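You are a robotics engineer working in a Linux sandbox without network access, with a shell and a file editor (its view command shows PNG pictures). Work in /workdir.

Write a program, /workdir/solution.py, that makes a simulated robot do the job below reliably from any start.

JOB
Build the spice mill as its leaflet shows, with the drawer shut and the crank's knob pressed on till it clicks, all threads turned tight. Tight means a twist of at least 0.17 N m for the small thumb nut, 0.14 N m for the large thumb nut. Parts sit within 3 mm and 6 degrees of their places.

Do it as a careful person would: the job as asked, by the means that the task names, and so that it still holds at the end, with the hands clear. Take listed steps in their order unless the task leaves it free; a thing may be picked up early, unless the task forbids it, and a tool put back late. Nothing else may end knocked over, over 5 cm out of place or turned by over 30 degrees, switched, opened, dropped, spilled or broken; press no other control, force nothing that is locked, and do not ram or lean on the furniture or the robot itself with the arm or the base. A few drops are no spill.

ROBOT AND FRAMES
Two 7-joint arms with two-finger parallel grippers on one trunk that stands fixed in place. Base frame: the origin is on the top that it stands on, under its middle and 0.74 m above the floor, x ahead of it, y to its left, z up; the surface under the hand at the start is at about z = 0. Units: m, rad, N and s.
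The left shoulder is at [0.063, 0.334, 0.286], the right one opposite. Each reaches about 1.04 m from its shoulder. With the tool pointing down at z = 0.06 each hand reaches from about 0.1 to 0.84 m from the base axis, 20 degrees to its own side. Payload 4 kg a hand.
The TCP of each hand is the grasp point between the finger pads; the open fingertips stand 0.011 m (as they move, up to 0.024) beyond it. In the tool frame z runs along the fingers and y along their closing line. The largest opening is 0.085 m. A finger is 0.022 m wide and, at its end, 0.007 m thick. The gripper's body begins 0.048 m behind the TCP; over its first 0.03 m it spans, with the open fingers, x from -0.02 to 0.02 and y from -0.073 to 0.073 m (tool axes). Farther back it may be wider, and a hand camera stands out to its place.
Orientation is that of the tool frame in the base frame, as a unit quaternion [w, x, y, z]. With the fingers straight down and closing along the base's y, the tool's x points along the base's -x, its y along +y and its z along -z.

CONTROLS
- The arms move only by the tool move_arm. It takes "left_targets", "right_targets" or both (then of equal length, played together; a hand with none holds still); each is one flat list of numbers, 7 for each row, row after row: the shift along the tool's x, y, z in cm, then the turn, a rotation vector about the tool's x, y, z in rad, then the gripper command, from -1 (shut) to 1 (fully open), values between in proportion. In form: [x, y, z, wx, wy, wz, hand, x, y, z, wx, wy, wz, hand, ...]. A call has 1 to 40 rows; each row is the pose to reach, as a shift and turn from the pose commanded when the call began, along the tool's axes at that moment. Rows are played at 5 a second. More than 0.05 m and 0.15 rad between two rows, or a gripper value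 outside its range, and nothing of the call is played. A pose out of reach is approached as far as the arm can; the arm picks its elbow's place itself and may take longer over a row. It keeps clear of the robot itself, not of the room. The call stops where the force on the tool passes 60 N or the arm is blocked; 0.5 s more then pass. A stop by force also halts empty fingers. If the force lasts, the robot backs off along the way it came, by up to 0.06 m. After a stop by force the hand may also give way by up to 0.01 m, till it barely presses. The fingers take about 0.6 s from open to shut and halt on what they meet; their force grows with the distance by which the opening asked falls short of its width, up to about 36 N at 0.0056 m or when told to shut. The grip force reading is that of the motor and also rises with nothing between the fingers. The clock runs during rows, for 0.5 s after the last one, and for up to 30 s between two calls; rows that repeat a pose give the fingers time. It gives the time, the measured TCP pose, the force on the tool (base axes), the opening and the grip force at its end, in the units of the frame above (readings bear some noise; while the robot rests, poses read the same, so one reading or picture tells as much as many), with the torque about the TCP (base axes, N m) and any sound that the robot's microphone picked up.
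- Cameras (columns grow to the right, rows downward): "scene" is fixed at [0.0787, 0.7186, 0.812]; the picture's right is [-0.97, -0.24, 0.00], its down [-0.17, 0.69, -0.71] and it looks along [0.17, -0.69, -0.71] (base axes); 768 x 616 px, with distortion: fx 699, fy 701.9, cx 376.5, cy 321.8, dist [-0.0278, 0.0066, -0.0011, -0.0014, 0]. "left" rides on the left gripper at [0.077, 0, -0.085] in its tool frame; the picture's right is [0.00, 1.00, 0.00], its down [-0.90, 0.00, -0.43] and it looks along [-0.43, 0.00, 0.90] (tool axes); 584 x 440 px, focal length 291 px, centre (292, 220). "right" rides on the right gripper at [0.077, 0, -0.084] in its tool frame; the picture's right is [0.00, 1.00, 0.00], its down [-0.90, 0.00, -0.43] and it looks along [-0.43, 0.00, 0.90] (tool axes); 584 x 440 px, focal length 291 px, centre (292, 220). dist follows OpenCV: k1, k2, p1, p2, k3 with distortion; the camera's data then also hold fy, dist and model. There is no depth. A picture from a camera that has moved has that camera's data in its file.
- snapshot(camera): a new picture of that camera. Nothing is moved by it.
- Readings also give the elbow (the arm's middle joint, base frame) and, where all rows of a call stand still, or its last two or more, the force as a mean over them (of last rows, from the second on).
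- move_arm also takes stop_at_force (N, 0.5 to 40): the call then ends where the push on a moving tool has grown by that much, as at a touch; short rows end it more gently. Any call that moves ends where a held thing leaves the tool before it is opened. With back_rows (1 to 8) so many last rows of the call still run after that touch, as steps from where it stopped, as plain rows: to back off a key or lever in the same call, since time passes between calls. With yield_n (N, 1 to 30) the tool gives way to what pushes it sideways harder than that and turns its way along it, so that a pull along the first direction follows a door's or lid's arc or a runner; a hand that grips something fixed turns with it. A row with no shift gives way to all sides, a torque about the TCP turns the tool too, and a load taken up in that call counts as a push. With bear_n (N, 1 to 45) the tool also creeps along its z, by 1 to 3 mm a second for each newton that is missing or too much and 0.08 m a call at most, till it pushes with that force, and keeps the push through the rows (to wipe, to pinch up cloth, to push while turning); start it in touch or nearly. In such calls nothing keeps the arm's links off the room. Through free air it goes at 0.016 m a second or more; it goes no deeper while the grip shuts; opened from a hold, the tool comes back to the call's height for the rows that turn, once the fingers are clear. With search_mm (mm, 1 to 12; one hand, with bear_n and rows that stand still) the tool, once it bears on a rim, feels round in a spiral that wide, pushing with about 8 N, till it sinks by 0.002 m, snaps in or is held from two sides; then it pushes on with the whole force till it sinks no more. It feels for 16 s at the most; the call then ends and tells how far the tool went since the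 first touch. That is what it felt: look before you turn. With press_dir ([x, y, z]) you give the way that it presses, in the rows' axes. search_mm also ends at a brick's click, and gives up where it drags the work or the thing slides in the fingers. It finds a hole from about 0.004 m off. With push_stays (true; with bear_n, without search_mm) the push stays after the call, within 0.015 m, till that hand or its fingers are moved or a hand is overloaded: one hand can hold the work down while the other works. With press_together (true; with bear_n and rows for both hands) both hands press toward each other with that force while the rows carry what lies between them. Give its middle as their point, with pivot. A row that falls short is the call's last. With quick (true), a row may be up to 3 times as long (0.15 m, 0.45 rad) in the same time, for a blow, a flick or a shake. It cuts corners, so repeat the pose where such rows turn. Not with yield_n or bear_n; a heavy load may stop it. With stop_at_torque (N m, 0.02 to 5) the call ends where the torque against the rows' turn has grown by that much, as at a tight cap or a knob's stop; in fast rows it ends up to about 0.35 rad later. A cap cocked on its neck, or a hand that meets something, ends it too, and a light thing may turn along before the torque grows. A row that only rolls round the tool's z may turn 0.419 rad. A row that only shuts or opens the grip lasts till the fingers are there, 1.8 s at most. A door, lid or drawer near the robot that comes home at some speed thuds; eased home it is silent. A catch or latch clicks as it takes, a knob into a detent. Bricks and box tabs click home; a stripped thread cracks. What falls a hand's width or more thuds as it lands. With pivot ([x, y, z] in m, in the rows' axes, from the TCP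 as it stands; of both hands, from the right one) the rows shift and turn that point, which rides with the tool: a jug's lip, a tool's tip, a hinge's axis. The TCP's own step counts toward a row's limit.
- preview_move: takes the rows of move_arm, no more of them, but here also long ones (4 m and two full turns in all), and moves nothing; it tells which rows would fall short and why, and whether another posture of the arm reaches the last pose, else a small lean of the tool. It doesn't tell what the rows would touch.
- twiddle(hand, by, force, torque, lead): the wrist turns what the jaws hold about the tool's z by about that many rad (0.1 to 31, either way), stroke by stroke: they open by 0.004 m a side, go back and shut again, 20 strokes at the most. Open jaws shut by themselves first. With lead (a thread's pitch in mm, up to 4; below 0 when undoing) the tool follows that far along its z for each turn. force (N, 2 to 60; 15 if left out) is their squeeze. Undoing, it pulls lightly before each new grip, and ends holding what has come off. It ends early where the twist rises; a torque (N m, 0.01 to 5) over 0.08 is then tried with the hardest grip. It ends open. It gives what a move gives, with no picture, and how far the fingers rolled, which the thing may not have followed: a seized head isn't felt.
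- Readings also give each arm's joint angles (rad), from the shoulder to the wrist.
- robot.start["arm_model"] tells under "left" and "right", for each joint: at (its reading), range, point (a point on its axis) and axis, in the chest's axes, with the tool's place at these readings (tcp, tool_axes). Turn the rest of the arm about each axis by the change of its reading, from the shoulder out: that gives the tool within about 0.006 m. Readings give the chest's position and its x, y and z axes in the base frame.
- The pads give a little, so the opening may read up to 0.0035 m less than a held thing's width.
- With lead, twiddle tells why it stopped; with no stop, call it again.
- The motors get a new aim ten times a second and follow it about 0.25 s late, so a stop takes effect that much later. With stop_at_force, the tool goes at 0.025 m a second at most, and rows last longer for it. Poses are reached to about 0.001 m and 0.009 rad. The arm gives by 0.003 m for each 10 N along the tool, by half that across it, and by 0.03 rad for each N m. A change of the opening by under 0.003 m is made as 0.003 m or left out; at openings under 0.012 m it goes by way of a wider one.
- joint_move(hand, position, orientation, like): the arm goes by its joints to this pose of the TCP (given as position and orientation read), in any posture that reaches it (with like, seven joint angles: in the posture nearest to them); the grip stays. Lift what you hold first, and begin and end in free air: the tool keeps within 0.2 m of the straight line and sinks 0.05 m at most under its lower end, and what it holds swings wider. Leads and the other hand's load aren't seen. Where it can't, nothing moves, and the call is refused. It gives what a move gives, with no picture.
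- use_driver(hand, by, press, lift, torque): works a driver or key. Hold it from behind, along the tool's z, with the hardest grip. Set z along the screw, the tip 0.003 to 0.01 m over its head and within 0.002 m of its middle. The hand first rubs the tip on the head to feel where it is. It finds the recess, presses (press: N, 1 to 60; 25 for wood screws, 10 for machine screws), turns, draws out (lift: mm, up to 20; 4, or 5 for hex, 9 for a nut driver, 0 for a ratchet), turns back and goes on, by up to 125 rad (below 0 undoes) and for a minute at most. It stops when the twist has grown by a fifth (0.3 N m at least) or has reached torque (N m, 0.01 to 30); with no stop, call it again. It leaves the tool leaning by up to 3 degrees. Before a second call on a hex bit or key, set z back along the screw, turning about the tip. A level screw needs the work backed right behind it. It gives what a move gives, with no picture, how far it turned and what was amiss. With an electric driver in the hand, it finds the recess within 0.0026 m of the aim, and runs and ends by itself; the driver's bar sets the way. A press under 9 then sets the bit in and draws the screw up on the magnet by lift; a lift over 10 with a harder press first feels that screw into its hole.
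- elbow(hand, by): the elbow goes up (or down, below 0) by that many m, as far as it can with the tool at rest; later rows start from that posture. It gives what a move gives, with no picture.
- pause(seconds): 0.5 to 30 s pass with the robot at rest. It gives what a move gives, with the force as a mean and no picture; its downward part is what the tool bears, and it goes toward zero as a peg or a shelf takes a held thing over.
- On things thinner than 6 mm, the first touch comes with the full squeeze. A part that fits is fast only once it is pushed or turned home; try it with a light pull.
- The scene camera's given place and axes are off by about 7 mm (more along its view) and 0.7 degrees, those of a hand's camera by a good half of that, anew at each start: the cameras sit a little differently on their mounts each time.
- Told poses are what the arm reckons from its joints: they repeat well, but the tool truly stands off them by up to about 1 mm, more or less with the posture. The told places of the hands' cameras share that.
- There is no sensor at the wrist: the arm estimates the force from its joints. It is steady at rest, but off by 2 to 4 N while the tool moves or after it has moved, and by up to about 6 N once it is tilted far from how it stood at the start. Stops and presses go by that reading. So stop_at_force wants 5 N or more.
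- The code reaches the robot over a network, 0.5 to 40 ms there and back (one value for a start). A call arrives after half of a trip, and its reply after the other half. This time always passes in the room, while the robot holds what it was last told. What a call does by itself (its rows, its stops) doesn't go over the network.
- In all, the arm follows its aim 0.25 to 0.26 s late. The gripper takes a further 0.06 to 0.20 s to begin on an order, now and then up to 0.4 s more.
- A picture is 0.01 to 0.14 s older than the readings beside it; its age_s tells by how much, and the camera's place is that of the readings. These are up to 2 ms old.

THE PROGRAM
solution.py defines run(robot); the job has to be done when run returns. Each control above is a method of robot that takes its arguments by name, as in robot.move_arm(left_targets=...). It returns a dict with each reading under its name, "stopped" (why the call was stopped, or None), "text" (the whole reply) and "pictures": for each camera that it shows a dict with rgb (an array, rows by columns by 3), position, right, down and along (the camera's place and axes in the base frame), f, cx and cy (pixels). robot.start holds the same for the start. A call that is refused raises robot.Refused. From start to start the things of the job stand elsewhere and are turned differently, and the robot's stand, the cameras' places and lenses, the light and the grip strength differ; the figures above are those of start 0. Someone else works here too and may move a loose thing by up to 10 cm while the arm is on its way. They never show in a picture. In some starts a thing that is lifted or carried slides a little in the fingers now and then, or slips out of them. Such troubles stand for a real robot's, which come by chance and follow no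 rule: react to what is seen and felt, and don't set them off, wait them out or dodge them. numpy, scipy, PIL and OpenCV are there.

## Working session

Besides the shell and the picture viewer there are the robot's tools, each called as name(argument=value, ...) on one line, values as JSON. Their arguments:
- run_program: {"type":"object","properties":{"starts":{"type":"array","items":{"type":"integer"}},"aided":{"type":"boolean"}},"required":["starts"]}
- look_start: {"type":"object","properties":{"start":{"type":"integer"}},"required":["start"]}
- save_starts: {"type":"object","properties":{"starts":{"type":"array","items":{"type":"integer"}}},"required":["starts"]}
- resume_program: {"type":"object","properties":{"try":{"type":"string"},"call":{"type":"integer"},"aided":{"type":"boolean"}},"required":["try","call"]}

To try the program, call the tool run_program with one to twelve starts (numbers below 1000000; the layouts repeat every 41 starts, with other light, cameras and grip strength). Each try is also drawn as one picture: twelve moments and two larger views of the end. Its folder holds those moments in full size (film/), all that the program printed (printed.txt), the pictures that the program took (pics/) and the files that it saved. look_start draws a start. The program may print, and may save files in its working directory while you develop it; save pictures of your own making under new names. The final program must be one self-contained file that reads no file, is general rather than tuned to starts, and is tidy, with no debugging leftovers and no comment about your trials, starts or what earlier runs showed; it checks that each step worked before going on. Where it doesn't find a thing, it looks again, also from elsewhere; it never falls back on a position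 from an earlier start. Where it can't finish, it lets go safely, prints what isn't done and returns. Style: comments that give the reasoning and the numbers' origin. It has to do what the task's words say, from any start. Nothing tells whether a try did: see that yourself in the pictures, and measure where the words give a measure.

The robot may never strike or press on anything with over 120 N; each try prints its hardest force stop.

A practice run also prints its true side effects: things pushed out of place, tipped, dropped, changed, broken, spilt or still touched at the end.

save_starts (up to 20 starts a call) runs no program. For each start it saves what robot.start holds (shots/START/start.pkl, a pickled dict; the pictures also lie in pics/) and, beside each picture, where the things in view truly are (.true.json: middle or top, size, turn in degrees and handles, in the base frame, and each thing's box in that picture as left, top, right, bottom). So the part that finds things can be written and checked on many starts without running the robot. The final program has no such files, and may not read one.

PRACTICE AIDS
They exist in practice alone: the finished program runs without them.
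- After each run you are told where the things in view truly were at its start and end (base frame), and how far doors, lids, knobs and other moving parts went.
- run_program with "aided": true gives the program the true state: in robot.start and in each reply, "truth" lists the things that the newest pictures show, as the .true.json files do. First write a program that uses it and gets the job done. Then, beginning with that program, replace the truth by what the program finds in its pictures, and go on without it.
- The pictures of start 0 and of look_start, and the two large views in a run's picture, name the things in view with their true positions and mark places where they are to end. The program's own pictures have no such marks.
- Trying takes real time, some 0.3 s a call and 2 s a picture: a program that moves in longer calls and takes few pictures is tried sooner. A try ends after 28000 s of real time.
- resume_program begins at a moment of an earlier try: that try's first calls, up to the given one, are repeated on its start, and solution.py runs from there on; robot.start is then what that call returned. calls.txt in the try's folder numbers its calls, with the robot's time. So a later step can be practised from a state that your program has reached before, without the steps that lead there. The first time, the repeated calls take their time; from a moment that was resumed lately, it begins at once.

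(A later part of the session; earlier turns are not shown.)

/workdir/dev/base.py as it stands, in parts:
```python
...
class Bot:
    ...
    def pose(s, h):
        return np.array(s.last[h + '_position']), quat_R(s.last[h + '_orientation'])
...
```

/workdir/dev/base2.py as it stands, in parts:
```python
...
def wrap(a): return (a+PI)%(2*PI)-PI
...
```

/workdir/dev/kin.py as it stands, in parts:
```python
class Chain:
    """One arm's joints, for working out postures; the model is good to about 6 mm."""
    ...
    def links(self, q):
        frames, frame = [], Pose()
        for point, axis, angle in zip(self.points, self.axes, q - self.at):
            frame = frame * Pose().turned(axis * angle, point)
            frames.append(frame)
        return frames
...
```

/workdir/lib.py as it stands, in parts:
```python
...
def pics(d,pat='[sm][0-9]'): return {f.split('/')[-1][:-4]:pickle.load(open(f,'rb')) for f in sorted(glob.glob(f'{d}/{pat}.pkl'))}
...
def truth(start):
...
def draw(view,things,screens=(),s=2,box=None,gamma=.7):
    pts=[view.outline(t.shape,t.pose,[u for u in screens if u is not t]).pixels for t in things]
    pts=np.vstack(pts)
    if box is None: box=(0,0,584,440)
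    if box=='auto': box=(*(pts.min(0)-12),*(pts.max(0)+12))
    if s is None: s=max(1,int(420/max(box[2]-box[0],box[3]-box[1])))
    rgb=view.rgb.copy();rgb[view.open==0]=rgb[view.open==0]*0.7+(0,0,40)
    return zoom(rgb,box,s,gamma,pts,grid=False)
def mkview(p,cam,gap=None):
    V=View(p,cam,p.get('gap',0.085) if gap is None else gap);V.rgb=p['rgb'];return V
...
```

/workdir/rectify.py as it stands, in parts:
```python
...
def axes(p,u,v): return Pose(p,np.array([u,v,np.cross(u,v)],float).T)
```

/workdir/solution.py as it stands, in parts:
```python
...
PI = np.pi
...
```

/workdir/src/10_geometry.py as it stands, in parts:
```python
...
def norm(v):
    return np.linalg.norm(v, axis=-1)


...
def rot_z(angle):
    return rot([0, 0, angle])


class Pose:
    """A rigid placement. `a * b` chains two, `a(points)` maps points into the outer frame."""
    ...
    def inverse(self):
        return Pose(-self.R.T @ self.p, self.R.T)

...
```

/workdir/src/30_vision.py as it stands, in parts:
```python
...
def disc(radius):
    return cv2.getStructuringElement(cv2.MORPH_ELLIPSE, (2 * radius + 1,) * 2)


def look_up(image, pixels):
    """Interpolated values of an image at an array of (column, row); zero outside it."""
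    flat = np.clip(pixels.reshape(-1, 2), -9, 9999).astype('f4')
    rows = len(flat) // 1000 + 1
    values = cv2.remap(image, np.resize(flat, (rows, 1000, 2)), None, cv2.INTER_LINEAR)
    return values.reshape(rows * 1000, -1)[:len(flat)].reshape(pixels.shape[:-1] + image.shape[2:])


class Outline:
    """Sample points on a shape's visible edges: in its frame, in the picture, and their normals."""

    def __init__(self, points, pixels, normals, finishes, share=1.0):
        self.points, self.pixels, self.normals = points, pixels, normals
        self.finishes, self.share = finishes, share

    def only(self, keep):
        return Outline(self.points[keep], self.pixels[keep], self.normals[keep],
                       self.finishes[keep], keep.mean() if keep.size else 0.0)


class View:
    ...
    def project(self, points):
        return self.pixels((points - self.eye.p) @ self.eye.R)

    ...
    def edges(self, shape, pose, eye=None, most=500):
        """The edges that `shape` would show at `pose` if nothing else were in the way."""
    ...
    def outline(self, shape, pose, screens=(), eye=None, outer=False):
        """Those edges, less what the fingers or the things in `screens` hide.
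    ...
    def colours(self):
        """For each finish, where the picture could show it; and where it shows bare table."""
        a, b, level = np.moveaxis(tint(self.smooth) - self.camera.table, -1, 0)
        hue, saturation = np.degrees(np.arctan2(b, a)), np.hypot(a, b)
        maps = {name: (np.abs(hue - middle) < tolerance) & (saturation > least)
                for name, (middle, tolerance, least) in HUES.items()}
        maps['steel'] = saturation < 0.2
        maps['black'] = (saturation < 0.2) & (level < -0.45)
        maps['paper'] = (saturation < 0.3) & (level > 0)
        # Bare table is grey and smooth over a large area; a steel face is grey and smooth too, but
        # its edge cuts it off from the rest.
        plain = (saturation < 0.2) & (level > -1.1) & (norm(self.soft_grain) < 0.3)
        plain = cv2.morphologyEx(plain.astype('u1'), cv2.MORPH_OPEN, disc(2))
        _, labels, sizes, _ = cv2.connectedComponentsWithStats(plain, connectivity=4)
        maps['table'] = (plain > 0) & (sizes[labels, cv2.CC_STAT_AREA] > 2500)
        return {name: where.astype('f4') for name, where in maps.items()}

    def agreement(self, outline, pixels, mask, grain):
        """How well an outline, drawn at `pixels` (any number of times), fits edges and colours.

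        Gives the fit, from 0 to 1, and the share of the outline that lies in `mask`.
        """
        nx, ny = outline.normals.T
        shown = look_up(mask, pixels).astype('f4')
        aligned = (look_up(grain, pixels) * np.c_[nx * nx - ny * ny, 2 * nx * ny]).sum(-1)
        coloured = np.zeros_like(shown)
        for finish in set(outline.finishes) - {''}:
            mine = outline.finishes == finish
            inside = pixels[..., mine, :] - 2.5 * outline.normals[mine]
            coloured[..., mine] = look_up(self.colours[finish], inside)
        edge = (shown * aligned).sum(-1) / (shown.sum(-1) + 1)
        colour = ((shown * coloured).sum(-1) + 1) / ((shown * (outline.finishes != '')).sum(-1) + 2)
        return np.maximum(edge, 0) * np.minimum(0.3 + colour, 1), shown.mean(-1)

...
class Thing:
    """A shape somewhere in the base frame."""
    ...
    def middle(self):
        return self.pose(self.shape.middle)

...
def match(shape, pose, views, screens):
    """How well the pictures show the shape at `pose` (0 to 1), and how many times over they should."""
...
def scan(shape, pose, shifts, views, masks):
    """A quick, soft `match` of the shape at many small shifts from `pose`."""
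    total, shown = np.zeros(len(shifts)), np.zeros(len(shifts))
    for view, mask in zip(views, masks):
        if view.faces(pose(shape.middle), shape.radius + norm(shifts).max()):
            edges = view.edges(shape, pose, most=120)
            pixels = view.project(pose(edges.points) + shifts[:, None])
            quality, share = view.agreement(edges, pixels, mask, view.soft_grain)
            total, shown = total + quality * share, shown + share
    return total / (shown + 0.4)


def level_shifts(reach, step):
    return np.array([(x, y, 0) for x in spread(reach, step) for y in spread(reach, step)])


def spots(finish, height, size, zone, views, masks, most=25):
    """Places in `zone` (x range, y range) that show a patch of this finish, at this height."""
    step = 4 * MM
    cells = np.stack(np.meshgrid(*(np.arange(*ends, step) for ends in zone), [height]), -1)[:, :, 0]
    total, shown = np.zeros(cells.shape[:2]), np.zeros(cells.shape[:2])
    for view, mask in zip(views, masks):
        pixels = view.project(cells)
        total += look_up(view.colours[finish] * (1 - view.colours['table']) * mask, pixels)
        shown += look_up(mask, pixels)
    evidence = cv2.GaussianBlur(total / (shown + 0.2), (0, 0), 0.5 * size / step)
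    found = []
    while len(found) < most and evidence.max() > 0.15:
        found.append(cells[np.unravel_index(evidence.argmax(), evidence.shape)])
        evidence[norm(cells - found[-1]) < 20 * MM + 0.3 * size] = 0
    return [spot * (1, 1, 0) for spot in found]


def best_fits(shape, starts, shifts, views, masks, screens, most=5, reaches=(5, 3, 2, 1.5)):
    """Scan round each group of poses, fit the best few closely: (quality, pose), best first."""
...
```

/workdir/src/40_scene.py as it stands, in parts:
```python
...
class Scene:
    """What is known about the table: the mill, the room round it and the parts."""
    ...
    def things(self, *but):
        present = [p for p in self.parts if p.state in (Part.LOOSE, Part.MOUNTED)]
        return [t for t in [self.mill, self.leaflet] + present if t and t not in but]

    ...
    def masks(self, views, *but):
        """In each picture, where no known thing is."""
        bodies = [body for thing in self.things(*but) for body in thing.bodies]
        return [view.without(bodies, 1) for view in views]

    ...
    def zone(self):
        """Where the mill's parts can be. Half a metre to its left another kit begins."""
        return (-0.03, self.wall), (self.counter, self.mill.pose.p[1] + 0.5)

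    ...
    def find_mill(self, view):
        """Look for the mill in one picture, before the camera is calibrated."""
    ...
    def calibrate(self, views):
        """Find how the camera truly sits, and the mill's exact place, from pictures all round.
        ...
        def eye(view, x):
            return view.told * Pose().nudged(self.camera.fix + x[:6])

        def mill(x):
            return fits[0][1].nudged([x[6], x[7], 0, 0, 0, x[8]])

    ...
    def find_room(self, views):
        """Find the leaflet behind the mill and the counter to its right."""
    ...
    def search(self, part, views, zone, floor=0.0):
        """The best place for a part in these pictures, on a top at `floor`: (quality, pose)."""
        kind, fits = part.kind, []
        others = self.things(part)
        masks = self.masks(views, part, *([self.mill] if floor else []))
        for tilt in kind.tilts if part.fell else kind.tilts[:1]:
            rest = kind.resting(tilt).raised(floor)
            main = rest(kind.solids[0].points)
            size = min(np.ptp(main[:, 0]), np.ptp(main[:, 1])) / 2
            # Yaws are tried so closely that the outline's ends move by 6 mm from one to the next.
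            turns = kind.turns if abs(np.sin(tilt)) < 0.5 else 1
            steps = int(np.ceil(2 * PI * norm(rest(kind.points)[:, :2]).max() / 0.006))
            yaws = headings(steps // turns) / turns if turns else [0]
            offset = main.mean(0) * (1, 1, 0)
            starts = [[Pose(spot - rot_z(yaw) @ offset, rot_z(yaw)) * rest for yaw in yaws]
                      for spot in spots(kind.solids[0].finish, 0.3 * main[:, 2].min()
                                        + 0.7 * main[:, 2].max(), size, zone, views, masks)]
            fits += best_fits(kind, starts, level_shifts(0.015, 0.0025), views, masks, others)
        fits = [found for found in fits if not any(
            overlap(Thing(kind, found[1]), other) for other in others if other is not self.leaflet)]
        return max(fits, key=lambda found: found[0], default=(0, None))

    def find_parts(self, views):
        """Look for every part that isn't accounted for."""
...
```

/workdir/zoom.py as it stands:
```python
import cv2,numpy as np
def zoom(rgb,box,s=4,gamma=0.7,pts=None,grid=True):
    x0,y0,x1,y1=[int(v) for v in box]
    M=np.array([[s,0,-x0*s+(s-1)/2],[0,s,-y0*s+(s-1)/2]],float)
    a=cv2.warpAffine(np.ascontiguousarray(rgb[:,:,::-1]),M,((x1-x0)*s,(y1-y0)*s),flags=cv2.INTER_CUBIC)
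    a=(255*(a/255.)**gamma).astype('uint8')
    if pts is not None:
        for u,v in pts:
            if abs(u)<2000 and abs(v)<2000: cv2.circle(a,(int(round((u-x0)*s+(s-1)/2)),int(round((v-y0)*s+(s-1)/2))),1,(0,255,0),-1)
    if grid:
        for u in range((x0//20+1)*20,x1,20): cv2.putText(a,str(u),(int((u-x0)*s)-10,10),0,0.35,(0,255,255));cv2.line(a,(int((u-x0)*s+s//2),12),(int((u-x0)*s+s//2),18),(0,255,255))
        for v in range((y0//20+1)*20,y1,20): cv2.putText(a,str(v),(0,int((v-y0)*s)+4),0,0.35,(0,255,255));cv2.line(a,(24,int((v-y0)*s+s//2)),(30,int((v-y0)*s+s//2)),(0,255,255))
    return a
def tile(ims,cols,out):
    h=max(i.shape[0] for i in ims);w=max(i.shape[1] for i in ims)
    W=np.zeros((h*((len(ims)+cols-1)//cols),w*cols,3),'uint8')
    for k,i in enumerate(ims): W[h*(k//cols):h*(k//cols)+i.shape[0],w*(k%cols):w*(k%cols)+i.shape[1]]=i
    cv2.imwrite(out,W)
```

```bash
cd /workdir; cat >> lib.py <<'E'
def compare(S,s):
    T=truth(s);out=[]
    for p in S.parts:
        c=[t for t in T if t.shape is p.kind]
        if p.pose is None: out.append(f'{p.kind.name} MISSING q={getattr(p,"quality",0):.2f}');continue
        if not c: out.append(f'{p.kind.name}:{getattr(p,"quality",0):.2f} ?');continue
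        t=min(c,key=lambda t:norm(t.middle-p.middle));e=norm((t.middle-p.middle)[:2])*1e3
        tu=p.kind.turns or (1 if p.kind is KNOB else 0);ye=np.degrees(wrap(t.pose.yaw-p.pose.yaw,2*PI/tu)) if tu else 0
        out.append(f'{p.kind.name[:9]}:{getattr(p,"quality",0):.2f}'+(f' **{e:.1f}mm {ye:.0f}deg' if e>1.6 or abs(ye)>3 else ''))
    return ' | '.join(out)
E
cat > t17.py <<'E'
exec(open('lib.py').read())
for s in map(int,sys.argv[1:]):
    P=pics(f'runs/005_start{s}','s[0-6]');S=Scene();Vs=[mkview(p,S.camera,0.085) for p in P.values()];t=time.time();S.find_mill(Vs[0]);S.calibrate(Vs);t1=time.time()
    ok=S.find_room(Vs);t2=time.time();L=S.mill.pose.inverse()*S.leaflet.pose
    print(s,ok,'leaflet',L.p,round(L.yaw,3),match(LEAFLET,S.leaflet.pose,Vs,[S.mill]),'counter',round(S.counter-S.mill.pose.p[1],4))
    S.find_parts(Vs);print(compare(S,s),'\n  times',np.diff([t,t1,t2,time.time()]))
    pickle.dump((S.camera.__dict__,S.mill.pose.__dict__,S.leaflet.pose.__dict__,S.counter),open(f'v/room{s}.pkl','wb'))
    tile([draw(V,S.things(),S.things(),1) for V in Vs[1:]],3,f'v/d{s}.png')
E
(python3 t17.py 0 5 7 > v/o1.txt 2>&1 &  python3 t17.py 16 17 22 > v/o2.txt 2>&1; wait); cat v/o1.txt v/o2.txt
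```

```text
0 True leaflet [ 0.185 -0.011  0.   ] -0.033 (np.float64(0.9210296820899164), np.float64(1.634464065708419)) counter -0.3814
hopper:0.83 **1.6mm -0deg | drawer:0.72 **1.7mm -0deg | lid:0.73 | burr ring:0.77 | crank:0.76 | upper bur:0.64 | lower bur:0.73 | large thu:0.80 | knob:0.83 ? | washer:0.88 | washer:0.87 | small thu:0.80 **2.1mm 0deg | small thu:0.79 | copper bu:0.82 | pillar MISSING q=0.29 | pillar MISSING q=0.29 | collar:0.72 
  times [ 1.854 10.677 31.859]
5 True leaflet [0.156 0.09  0.   ] -0.084 (np.float64(0.7966570045960522), np.float64(1.9424081632653059)) counter -0.3814
hopper:0.78 | drawer:0.65 **1.9mm 0deg | lid:0.71 | burr ring:0.80 | crank:0.72 | upper bur:0.57 | lower bur:0.76 | large thu:0.77 | knob:0.86 ? | washer:0.88 | washer:0.88 | small thu:0.86 | small thu:0.85 | copper bu:0.78 | pillar:0.67 | pillar:0.58 | collar:0.74 
  times [ 1.701 10.804 25.431]
7 True leaflet [0.165 0.028 0.   ] -0.001 (np.float64(0.8790312554092551), np.float64(1.5200082135523614)) counter -0.382
hopper:0.83 | drawer:0.71 | lid:0.69 | burr ring:0.85 | crank MISSING q=0.33 | upper bur:0.57 | lower bur:0.62 | large thu:0.74 | knob:0.82 ? | washer:0.86 | washer:0.84 | small thu:0.77 | small thu:0.76 | copper bu:0.76 | pillar:0.58 | pillar:0.58 | collar:0.65 
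  times [ 1.69  10.982 30.229]
16 True leaflet [0.188 0.    0.   ] 0.0 (np.float64(0.9313104239058754), np.float64(1.4528852459016393)) counter -0.3801
hopper:0.87 | drawer:0.80 | lid:0.72 | burr ring:0.90 | crank MISSING q=0.36 | upper bur:0.70 **1.8mm 1deg | lower bur:0.85 **2.0mm 0deg | large thu:0.67 | knob:0.90 ? | washer:0.90 | washer:0.89 | small thu:0.87 | small thu:0.86 **1.7mm 0deg | copper bu:0.64 | pillar MISSING q=0.38 | pillar MISSING q=0.38 | collar:0.48 **230.8mm 0deg 
  times [ 1.811 10.741 28.746]
17 True leaflet [0.188 0.    0.   ] 0.001 (np.float64(0.895849341661449), np.float64(1.5099783711265993)) counter -0.3812
hopper:0.85 | drawer:0.71 | lid:0.71 | burr ring MISSING q=0.22 | crank MISSING q=0.32 | upper bur:0.59 | lower bur:0.77 | large thu:0.78 | knob:0.80 ? | washer:0.89 | washer:0.88 | small thu:0.79 **2.0mm 0deg | small thu:0.73 | copper bu:0.79 | pillar:0.64 | pillar:0.40 **566.9mm 0deg | collar:0.63 
  times [ 1.71  10.754 31.605]
22 True leaflet [ 0.188 -0.     0.   ] -0.001 (np.float64(0.9030827027620013), np.float64(1.5587572016460904)) counter -0.3816
hopper:0.86 | drawer:0.74 | lid:0.68 | burr ring MISSING q=0.16 | crank:0.76 | upper bur:0.63 | lower bur:0.83 | large thu:0.80 | knob:0.85 ? | washer:0.88 | washer:0.87 | small thu:0.86 | small thu:0.83 | copper bu:0.83 | pillar:0.55 | pillar MISSING q=0.28 | collar:0.73 
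  times [ 1.759 10.502 27.595]
```

```bash
cd /workdir; cat >> lib.py <<'E'
def load(s,pat='s[0-6]'):
    S=Scene();c,m,l,S.counter=pickle.load(open(f'/workdir/v/room{s}.pkl','rb'));S.camera.__dict__.update(c)
    S.mill=Thing(MILL,Pose(m['p'],m['R']));S.leaflet=Thing(LEAFLET,Pose(l['p'],l['R']))
    return S,[mkview(p,S.camera,0.085) for p in pics(f'/workdir/runs/005_start{s}',pat).values()]
E
cat > t18.py <<'E'
exec(open('lib.py').read())
ims=[]
for s,kind in ((0,PILLAR),(7,CRANK),(16,CRANK),(16,PILLAR),(17,RING),(22,PILLAR),(16,COLLAR)):
    S,Vs=load(s);masks=S.masks(Vs)
    main=kind.solids[0].points;size=min(np.ptp(main[:,0]),np.ptp(main[:,1]))/2
    sp=np.array(spots(kind.solids[0].finish,.7*main[:,2].max(),size,S.zone,Vs,masks))
    for t in truth(s):
        if t.shape is kind:
            P=fit(kind,t.pose,Vs,S.things());d=norm(sp[:,:2]-t.middle[:2])
            print(s,kind.name,len(sp),'seed dist %.0f rank %d'%(d.min()*1e3,d.argmin()),np.round(match(kind,P,Vs,S.things()),2),scan(kind,P,np.zeros((1,3)),Vs,masks))
            for V in sorted(Vs,key=lambda V:-V.outline(kind,P).share)[:2]:
                c=V.project(t.middle);a=V.rgb.copy();m=V.colours['table']>0;a[m]=a[m]*.8+(0,0,50);ims.append(zoom(a,(c[0]-50,c[1]-40,c[0]+50,c[1]+40),3,.8,None,False))
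tile(ims,5,'v/a.png')
E
python3 t18.py
```

```text
0 pillar 25 seed dist 53 rank 14 [0.55 4.  ] [0.267]
0 pillar 25 seed dist 48 rank 0 [0.59 4.  ] [0.328]
7 crank 25 seed dist 112 rank 4 [0.57 3.27] [0.408]
16 crank 25 seed dist 35 rank 14 [0.66 3.04] [0.45]
16 pillar 25 seed dist 158 rank 19 [0.64 4.  ] [0.394]
16 pillar 25 seed dist 171 rank 12 [0.68 3.  ] [0.367]
17 burr ring 25 seed dist 417 rank 24 [0.79 3.86] [0.614]
22 pillar 25 seed dist 120 rank 14 [0.64 4.  ] [0.355]
22 pillar 25 seed dist 10 rank 17 [0.55 2.67] [0.298]
16 collar 25 seed dist 146 rank 6 [0.74 4.  ] [0.528]
```

View /workdir/v/a.png

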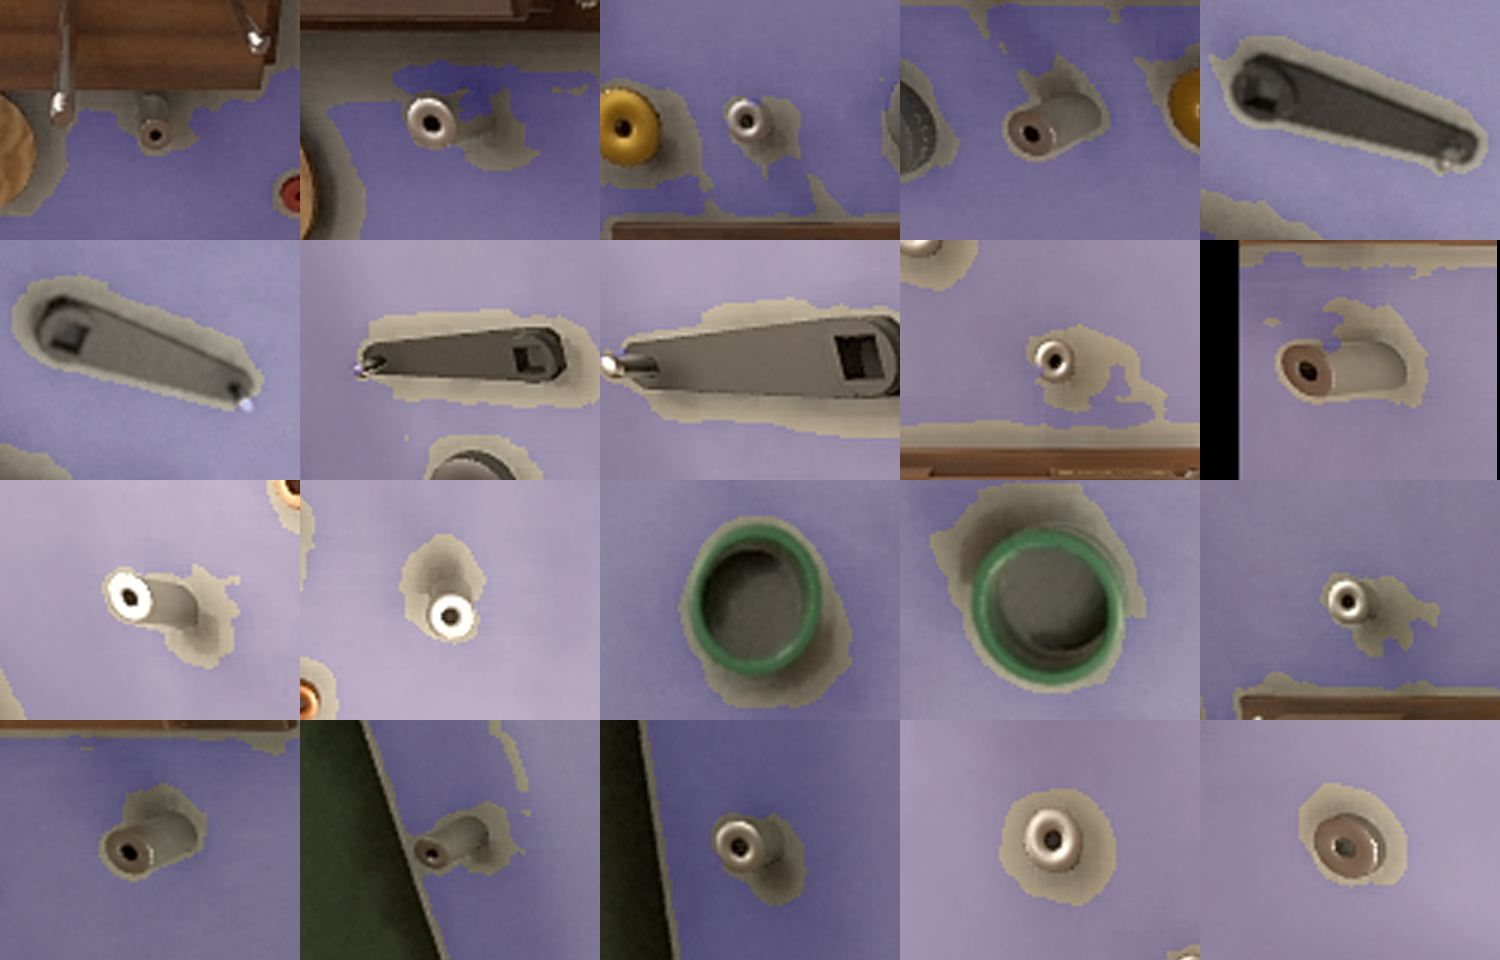

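```bash
cd /workdir; python3 - <<'E'
s=open('src/30_vision.py').read()
a=s.index('def look_up');b=s.index('class Outline')
s=s[:a]+'''def look_up(image, pixels):
    """Interpolated values of an image at an array of (column, row); zero outside it."""
    shape = pixels.shape[:-1] + image.shape[2:]
    if not pixels.size:
        return np.zeros(shape, image.dtype)
    grid = np.ascontiguousarray(pixels, 'f4').reshape(-1, pixels.shape[-2], 2)
    return cv2.remap(image, grid, None, cv2.INTER_LINEAR).reshape(shape)


'''+s[b:]
s=s.replace("(level < -0.45)","(level < -0.2)")
s=s.replace('''        aligned = (look_up(grain, pixels) * np.c_[nx * nx - ny * ny, 2 * nx * ny]).sum(-1)
        coloured = np.zeros_like(shown)
        for finish in set(outline.finishes) - {''}:
            mine = outline.finishes == finish
            inside = pixels[..., mine, :] - 2.5 * outline.normals[mine]
            coloured[..., mine] = look_up(self.colours[finish], inside)
        edge = (shown * aligned).sum(-1) / (shown.sum(-1) + 1)
        colour = ((shown * coloured).sum(-1) + 1) / ((shown * (outline.finishes != '')).sum(-1) + 2)
''','''        field = look_up(grain, pixels)
        aligned = (shown * field[..., 0]) @ (nx * nx - ny * ny) + (shown * field[..., 1]) @ (2 * nx * ny)
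        inside = pixels - (2.5 * outline.normals).astype('f4')
        coloured = sum((shown * look_up(self.colours[finish], inside)) @ (outline.finishes == finish)
                       for finish in set(outline.finishes) - {''})
        edge = aligned / (shown.sum(-1) + 1)
        colour = (coloured + 1) / (shown @ (outline.finishes != '') + 2)
''')
s=s.replace('''            edges = view.edges(shape, pose, most=120)
            pixels = view.project(pose(edges.points) + shifts[:, None])
''','''            edges = view.edges(shape, pose, most=100)
            seen = ((view.eye.inverse() * pose)(edges.points).T.astype('f4')[:, None]
                    + (shifts @ view.eye.R).T.astype('f4')[:, :, None])
            pixels = np.dstack([seen[k] / np.maximum(seen[2], 0.01) * view.f + float(view.centre[k])
                                for k in (0, 1)])
''')
s=s.replace('''    evidence = cv2.GaussianBlur(total / (shown + 0.2), (0, 0), 0.5 * size / step)
    found = []
    while len(found) < most and evidence.max() > 0.15:
        found.append(cells[np.unravel_index(evidence.argmax(), evidence.shape)])
        evidence[norm(cells - found[-1]) < 20 * MM + 0.3 * size] = 0
    return [spot * (1, 1, 0) for spot in found]
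''','''    # What stands out from its surroundings counts: a wide area of the same colour is no part.
    near, far = (cv2.GaussianBlur(total / (shown + 0.2), (0, 0), width / step)
                 for width in (0.6 * size, size + 12 * MM))
    evidence = near - far
    peaks = (evidence == cv2.dilate(evidence, disc(3))) & (evidence > 0.03)
    return cells[peaks][np.argsort(-evidence[peaks])[:most]] * (1, 1, 0)
''').replace("def spots(finish, height, size, zone, views, masks, most=25):","def spots(finish, height, size, zone, views, masks, most):")
open('src/30_vision.py','w').write(s)
s=open('src/40_scene.py').read()
s=s.replace('''            starts = [[Pose(spot - rot_z(yaw) @ offset, rot_z(yaw)) * rest for yaw in yaws]
                      for spot in spots(kind.solids[0].finish, 0.3 * main[:, 2].min()
                                        + 0.7 * main[:, 2].max(), size, zone, views, masks)]
            fits += best_fits(kind, starts, level_shifts(0.015, 0.0025), views, masks, others)
''','''            places = spots(kind.solids[0].finish, np.percentile(main[:, 2], 70), size, zone, views,
                           masks, most=20 if len(yaws) > 10 else 60)
            starts = [[Pose(place - rot_z(yaw) @ offset, rot_z(yaw)) * rest for yaw in yaws]
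                      for place in places]
            fits += best_fits(kind, starts, level_shifts(0.0175, 0.0025), views, masks, others)
''').replace("return (-0.03, self.wall), (self.counter, self.mill.pose.p[1] + 0.5)","return (0, self.wall), (self.counter + 0.015, self.mill.pose.p[1] + 0.5)")
open('src/40_scene.py','w').write(s)
E
export OMP_NUM_THREADS=1 OPENBLAS_NUM_THREADS=1; (python3 t17.py 0 5 7 > v/o1.txt 2>&1 &  python3 t17.py 16 17 22 > v/o2.txt 2>&1; wait); cat v/o1.txt v/o2.txt | grep -v leaflet
```

```text
hopper:0.83 **1.7mm -0deg | drawer:0.72 **1.7mm -0deg | lid:0.73 | burr ring:0.77 | crank:0.58 **4.5mm 0deg | upper bur:0.64 | lower bur:0.73 | large thu:0.80 | knob:0.83 ? | washer:0.88 | washer:0.87 | small thu:0.80 **2.1mm 0deg | small thu:0.79 | copper bu:0.82 | pillar:0.61 | pillar:0.50 **486.8mm 0deg | collar:0.72 
  times [ 1.107  3.624 13.058]
hopper:0.78 | drawer:0.62 **2.5mm 1deg | lid:0.71 | burr ring:0.80 | crank MISSING q=0.00 | upper bur:0.57 | lower bur:0.76 | large thu:0.77 | knob:0.86 ? | washer:0.88 | washer:0.88 | small thu:0.86 | small thu:0.85 | copper bu:0.78 | pillar:0.67 | pillar:0.59 | collar:0.74 
  times [ 1.031  3.811 13.425]
hopper:0.84 | drawer:0.70 | lid:0.69 | burr ring:0.85 | crank MISSING q=0.39 | upper bur:0.57 | lower bur:0.64 | large thu:0.74 | knob:0.82 ? | washer:0.86 | washer:0.84 | small thu:0.77 | small thu:0.76 | copper bu:0.76 | pillar:0.58 | pillar:0.58 | collar:0.64 
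  times [ 1.052  4.021 12.212]
hopper:0.87 | drawer:0.80 | lid:0.72 | burr ring:0.90 | crank MISSING q=0.37 | upper bur:0.70 **1.8mm 1deg | lower bur:0.86 **2.0mm 0deg | large thu:0.67 | knob:0.90 ? | washer:0.90 | washer:0.89 | small thu:0.87 | small thu:0.86 **1.7mm 0deg | copper bu:0.62 | pillar:0.68 **1.9mm 0deg | pillar:0.64 | collar:0.74 
  times [ 1.093  3.612 12.531]
hopper:0.85 | drawer:0.71 | lid:0.71 | burr ring:0.79 | crank:0.40 **7.3mm 1deg | upper bur:0.59 | lower bur:0.77 | large thu:0.78 | knob:0.80 ? | washer:0.89 | washer:0.88 | small thu:0.79 **2.0mm 0deg | small thu:0.73 | copper bu:0.79 | pillar:0.65 | pillar:0.64 | collar MISSING q=0.00 
  times [ 1.013  3.78  13.316]
hopper:0.86 | drawer:0.74 | lid:0.68 | burr ring:0.81 | crank MISSING q=0.34 | upper bur:0.63 | lower bur:0.83 | large thu:0.80 | knob:0.85 ? | washer:0.88 | washer:0.87 | small thu:0.86 | small thu:0.83 | copper bu:0.83 | pillar:0.64 | pillar:0.55 | collar:0.73 
  times [ 1.031  3.867 14.35 ]
```

```bash
cd /workdir; python3 - <<'E'
s=open('src/30_vision.py').read()
s=s.replace('''    evidence = near - far
    peaks = (evidence == cv2.dilate(evidence, disc(3))) & (evidence > 0.03)
    return cells[peaks][np.argsort(-evidence[peaks])[:most]] * (1, 1, 0)
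''','''    evidence, found = near - far, []
    while len(found) < most and evidence.max() > 0.05:
        found.append(cells[np.unravel_index(evidence.argmax(), evidence.shape)])
        evidence[np.abs(cells - found[-1]).max(-1) < SPOT] = 0
    return [spot * (1, 1, 0) for spot in found]
''').replace("def spots(finish","SPOT = 20 * MM      # each of the `spots` stands for the places this far round it\n\n\ndef spots(finish")
open('src/30_vision.py','w').write(s)
s=open('src/40_scene.py').read()
s=s.replace("most=20 if len(yaws) > 10 else 60","most=30 if len(yaws) > 10 else 120").replace("level_shifts(0.0175, 0.0025)","level_shifts(SPOT, 0.0025)")
open('src/40_scene.py','w').write(s)
E
export OMP_NUM_THREADS=1 OPENBLAS_NUM_THREADS=1; (python3 t17.py 0 5 7 > v/o1.txt 2>&1 &  python3 t17.py 16 17 22 > v/o2.txt 2>&1; wait); cat v/o1.txt v/o2.txt | grep -v leaflet
```

```text
hopper:0.83 **1.7mm -0deg | drawer:0.73 | lid:0.73 | burr ring:0.77 | crank:0.75 | upper bur:0.64 | lower bur:0.73 | large thu:0.80 | knob:0.83 ? | washer:0.88 | washer:0.87 | small thu:0.80 **2.1mm 0deg | small thu:0.78 | copper bu:0.82 | pillar:0.61 | pillar:0.50 **486.8mm 0deg | collar:0.73 
  times [ 1.084  3.768 42.009]
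hopper:0.78 | drawer:0.62 **2.4mm 1deg | lid:0.71 | burr ring:0.80 | crank:0.71 | upper bur:0.57 | lower bur:0.76 | large thu:0.77 | knob:0.86 ? | washer:0.88 | washer:0.88 | small thu:0.86 | small thu:0.86 | copper bu:0.78 | pillar:0.67 | pillar:0.59 | collar:0.74 
  times [ 1.008  3.803 35.91 ]
hopper:0.84 | drawer:0.70 | lid:0.69 | burr ring:0.85 | crank:0.66 | upper bur:0.57 | lower bur:0.64 | large thu:0.74 | knob:0.82 ? | washer:0.86 | washer:0.84 | small thu:0.77 | small thu:0.76 | copper bu:0.75 | pillar:0.58 | pillar:0.58 | collar:0.63 
  times [ 0.916  3.618 40.095]
hopper:0.87 | drawer:0.80 | lid:0.72 | burr ring:0.90 | crank:0.68 | upper bur:0.70 **1.8mm 1deg | lower bur:0.85 **2.0mm 0deg | large thu:0.67 | knob:0.90 ? | washer:0.90 | washer:0.89 | small thu:0.87 | small thu:0.86 **1.7mm 0deg | copper bu:0.63 | pillar:0.68 **1.9mm 0deg | pillar:0.64 | collar:0.75 
  times [ 1.086  3.737 39.666]
hopper:0.85 | drawer:0.70 | lid:0.71 | burr ring:0.79 | crank:0.67 | upper bur:0.59 | lower bur:0.77 | large thu:0.78 | knob:0.80 ? | washer:0.89 | washer:0.88 | small thu:0.79 **2.0mm 0deg | small thu:0.73 | copper bu:0.79 | pillar:0.65 | pillar:0.64 | collar:0.62 
  times [ 0.959  3.62  42.869]
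hopper:0.86 | drawer:0.74 | lid:0.68 | burr ring:0.81 | crank:0.76 | upper bur:0.63 | lower bur:0.83 | large thu:0.80 | knob:0.85 ? | washer:0.88 | washer:0.87 | small thu:0.86 | small thu:0.83 | copper bu:0.83 | pillar:0.64 | pillar:0.55 | collar:0.73 
  times [ 0.933  3.68  42.168]
```

```bash
cd /workdir
python3 - <<'E'
exec(open('/workdir/lib.py').read())
s=pickle.load(open('shots/0/start.pkl','rb'));m=s['arm_model']['right']
for k,v in m.items(): print(k,np.array(v).round(4).tolist())
exec(open('dev/kin.py').read());C=Chain(m,np.array(s['chest position']))
f=C.links(np.zeros(7));print([ (f[i](C.points[i]).round(4).tolist(),(f[i].R@C.axes[i]).round(2).tolist()) for i in range(7)],(f[6]*C.tool).p)
for s in (5,17,33): print(pickle.load(open(f'shots/{s}/start.pkl','rb'))['chest position'],pickle.load(open(f'shots/{s}/start.pkl','rb'))['left_position'])
E
df -h /workdir | tail -1
```

```text
at [1.2736, -0.1628, 0.6946, 1.6293, 0.1056, 1.6376, 2.5641]
range [[-3.0543, 3.0543], [-2.1991, 2.1991], [-3.0543, 3.0543], [0.0349, 2.5307], [-3.0543, 3.0543], [-2.042, 2.042], [-3.0543, 3.0543]]
point [[0.06, -0.33, -0.1283], [0.0651, -0.3316, 0.0], [0.0612, -0.366, 0.2076], [0.0478, -0.3934, 0.4159], [0.2184, -0.2744, 0.4305], [0.3068, -0.2164, 0.4375], [0.3068, -0.2165, 0.2701]]
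axis [[0.0, 0.0, 1.0], [-0.9562, 0.2928, 0.0], [0.0475, 0.155, -0.9868], [-0.5496, 0.8289, 0.1038], [-0.8354, -0.5456, -0.0667], [-0.5467, 0.8373, -0.0014], [-0.0006, 0.0013, 1.0]]
/dev/vda        252G  2.1G   80G   3% /Traceback (most recent call last):
  File "<stdin>", line 3, in <module>
numpy._core._exceptions._UFuncOutputCastingError: Cannot cast ufunc 'multiply' output from dtype('float64') to dtype('bool') with casting rule 'same_kind'
```

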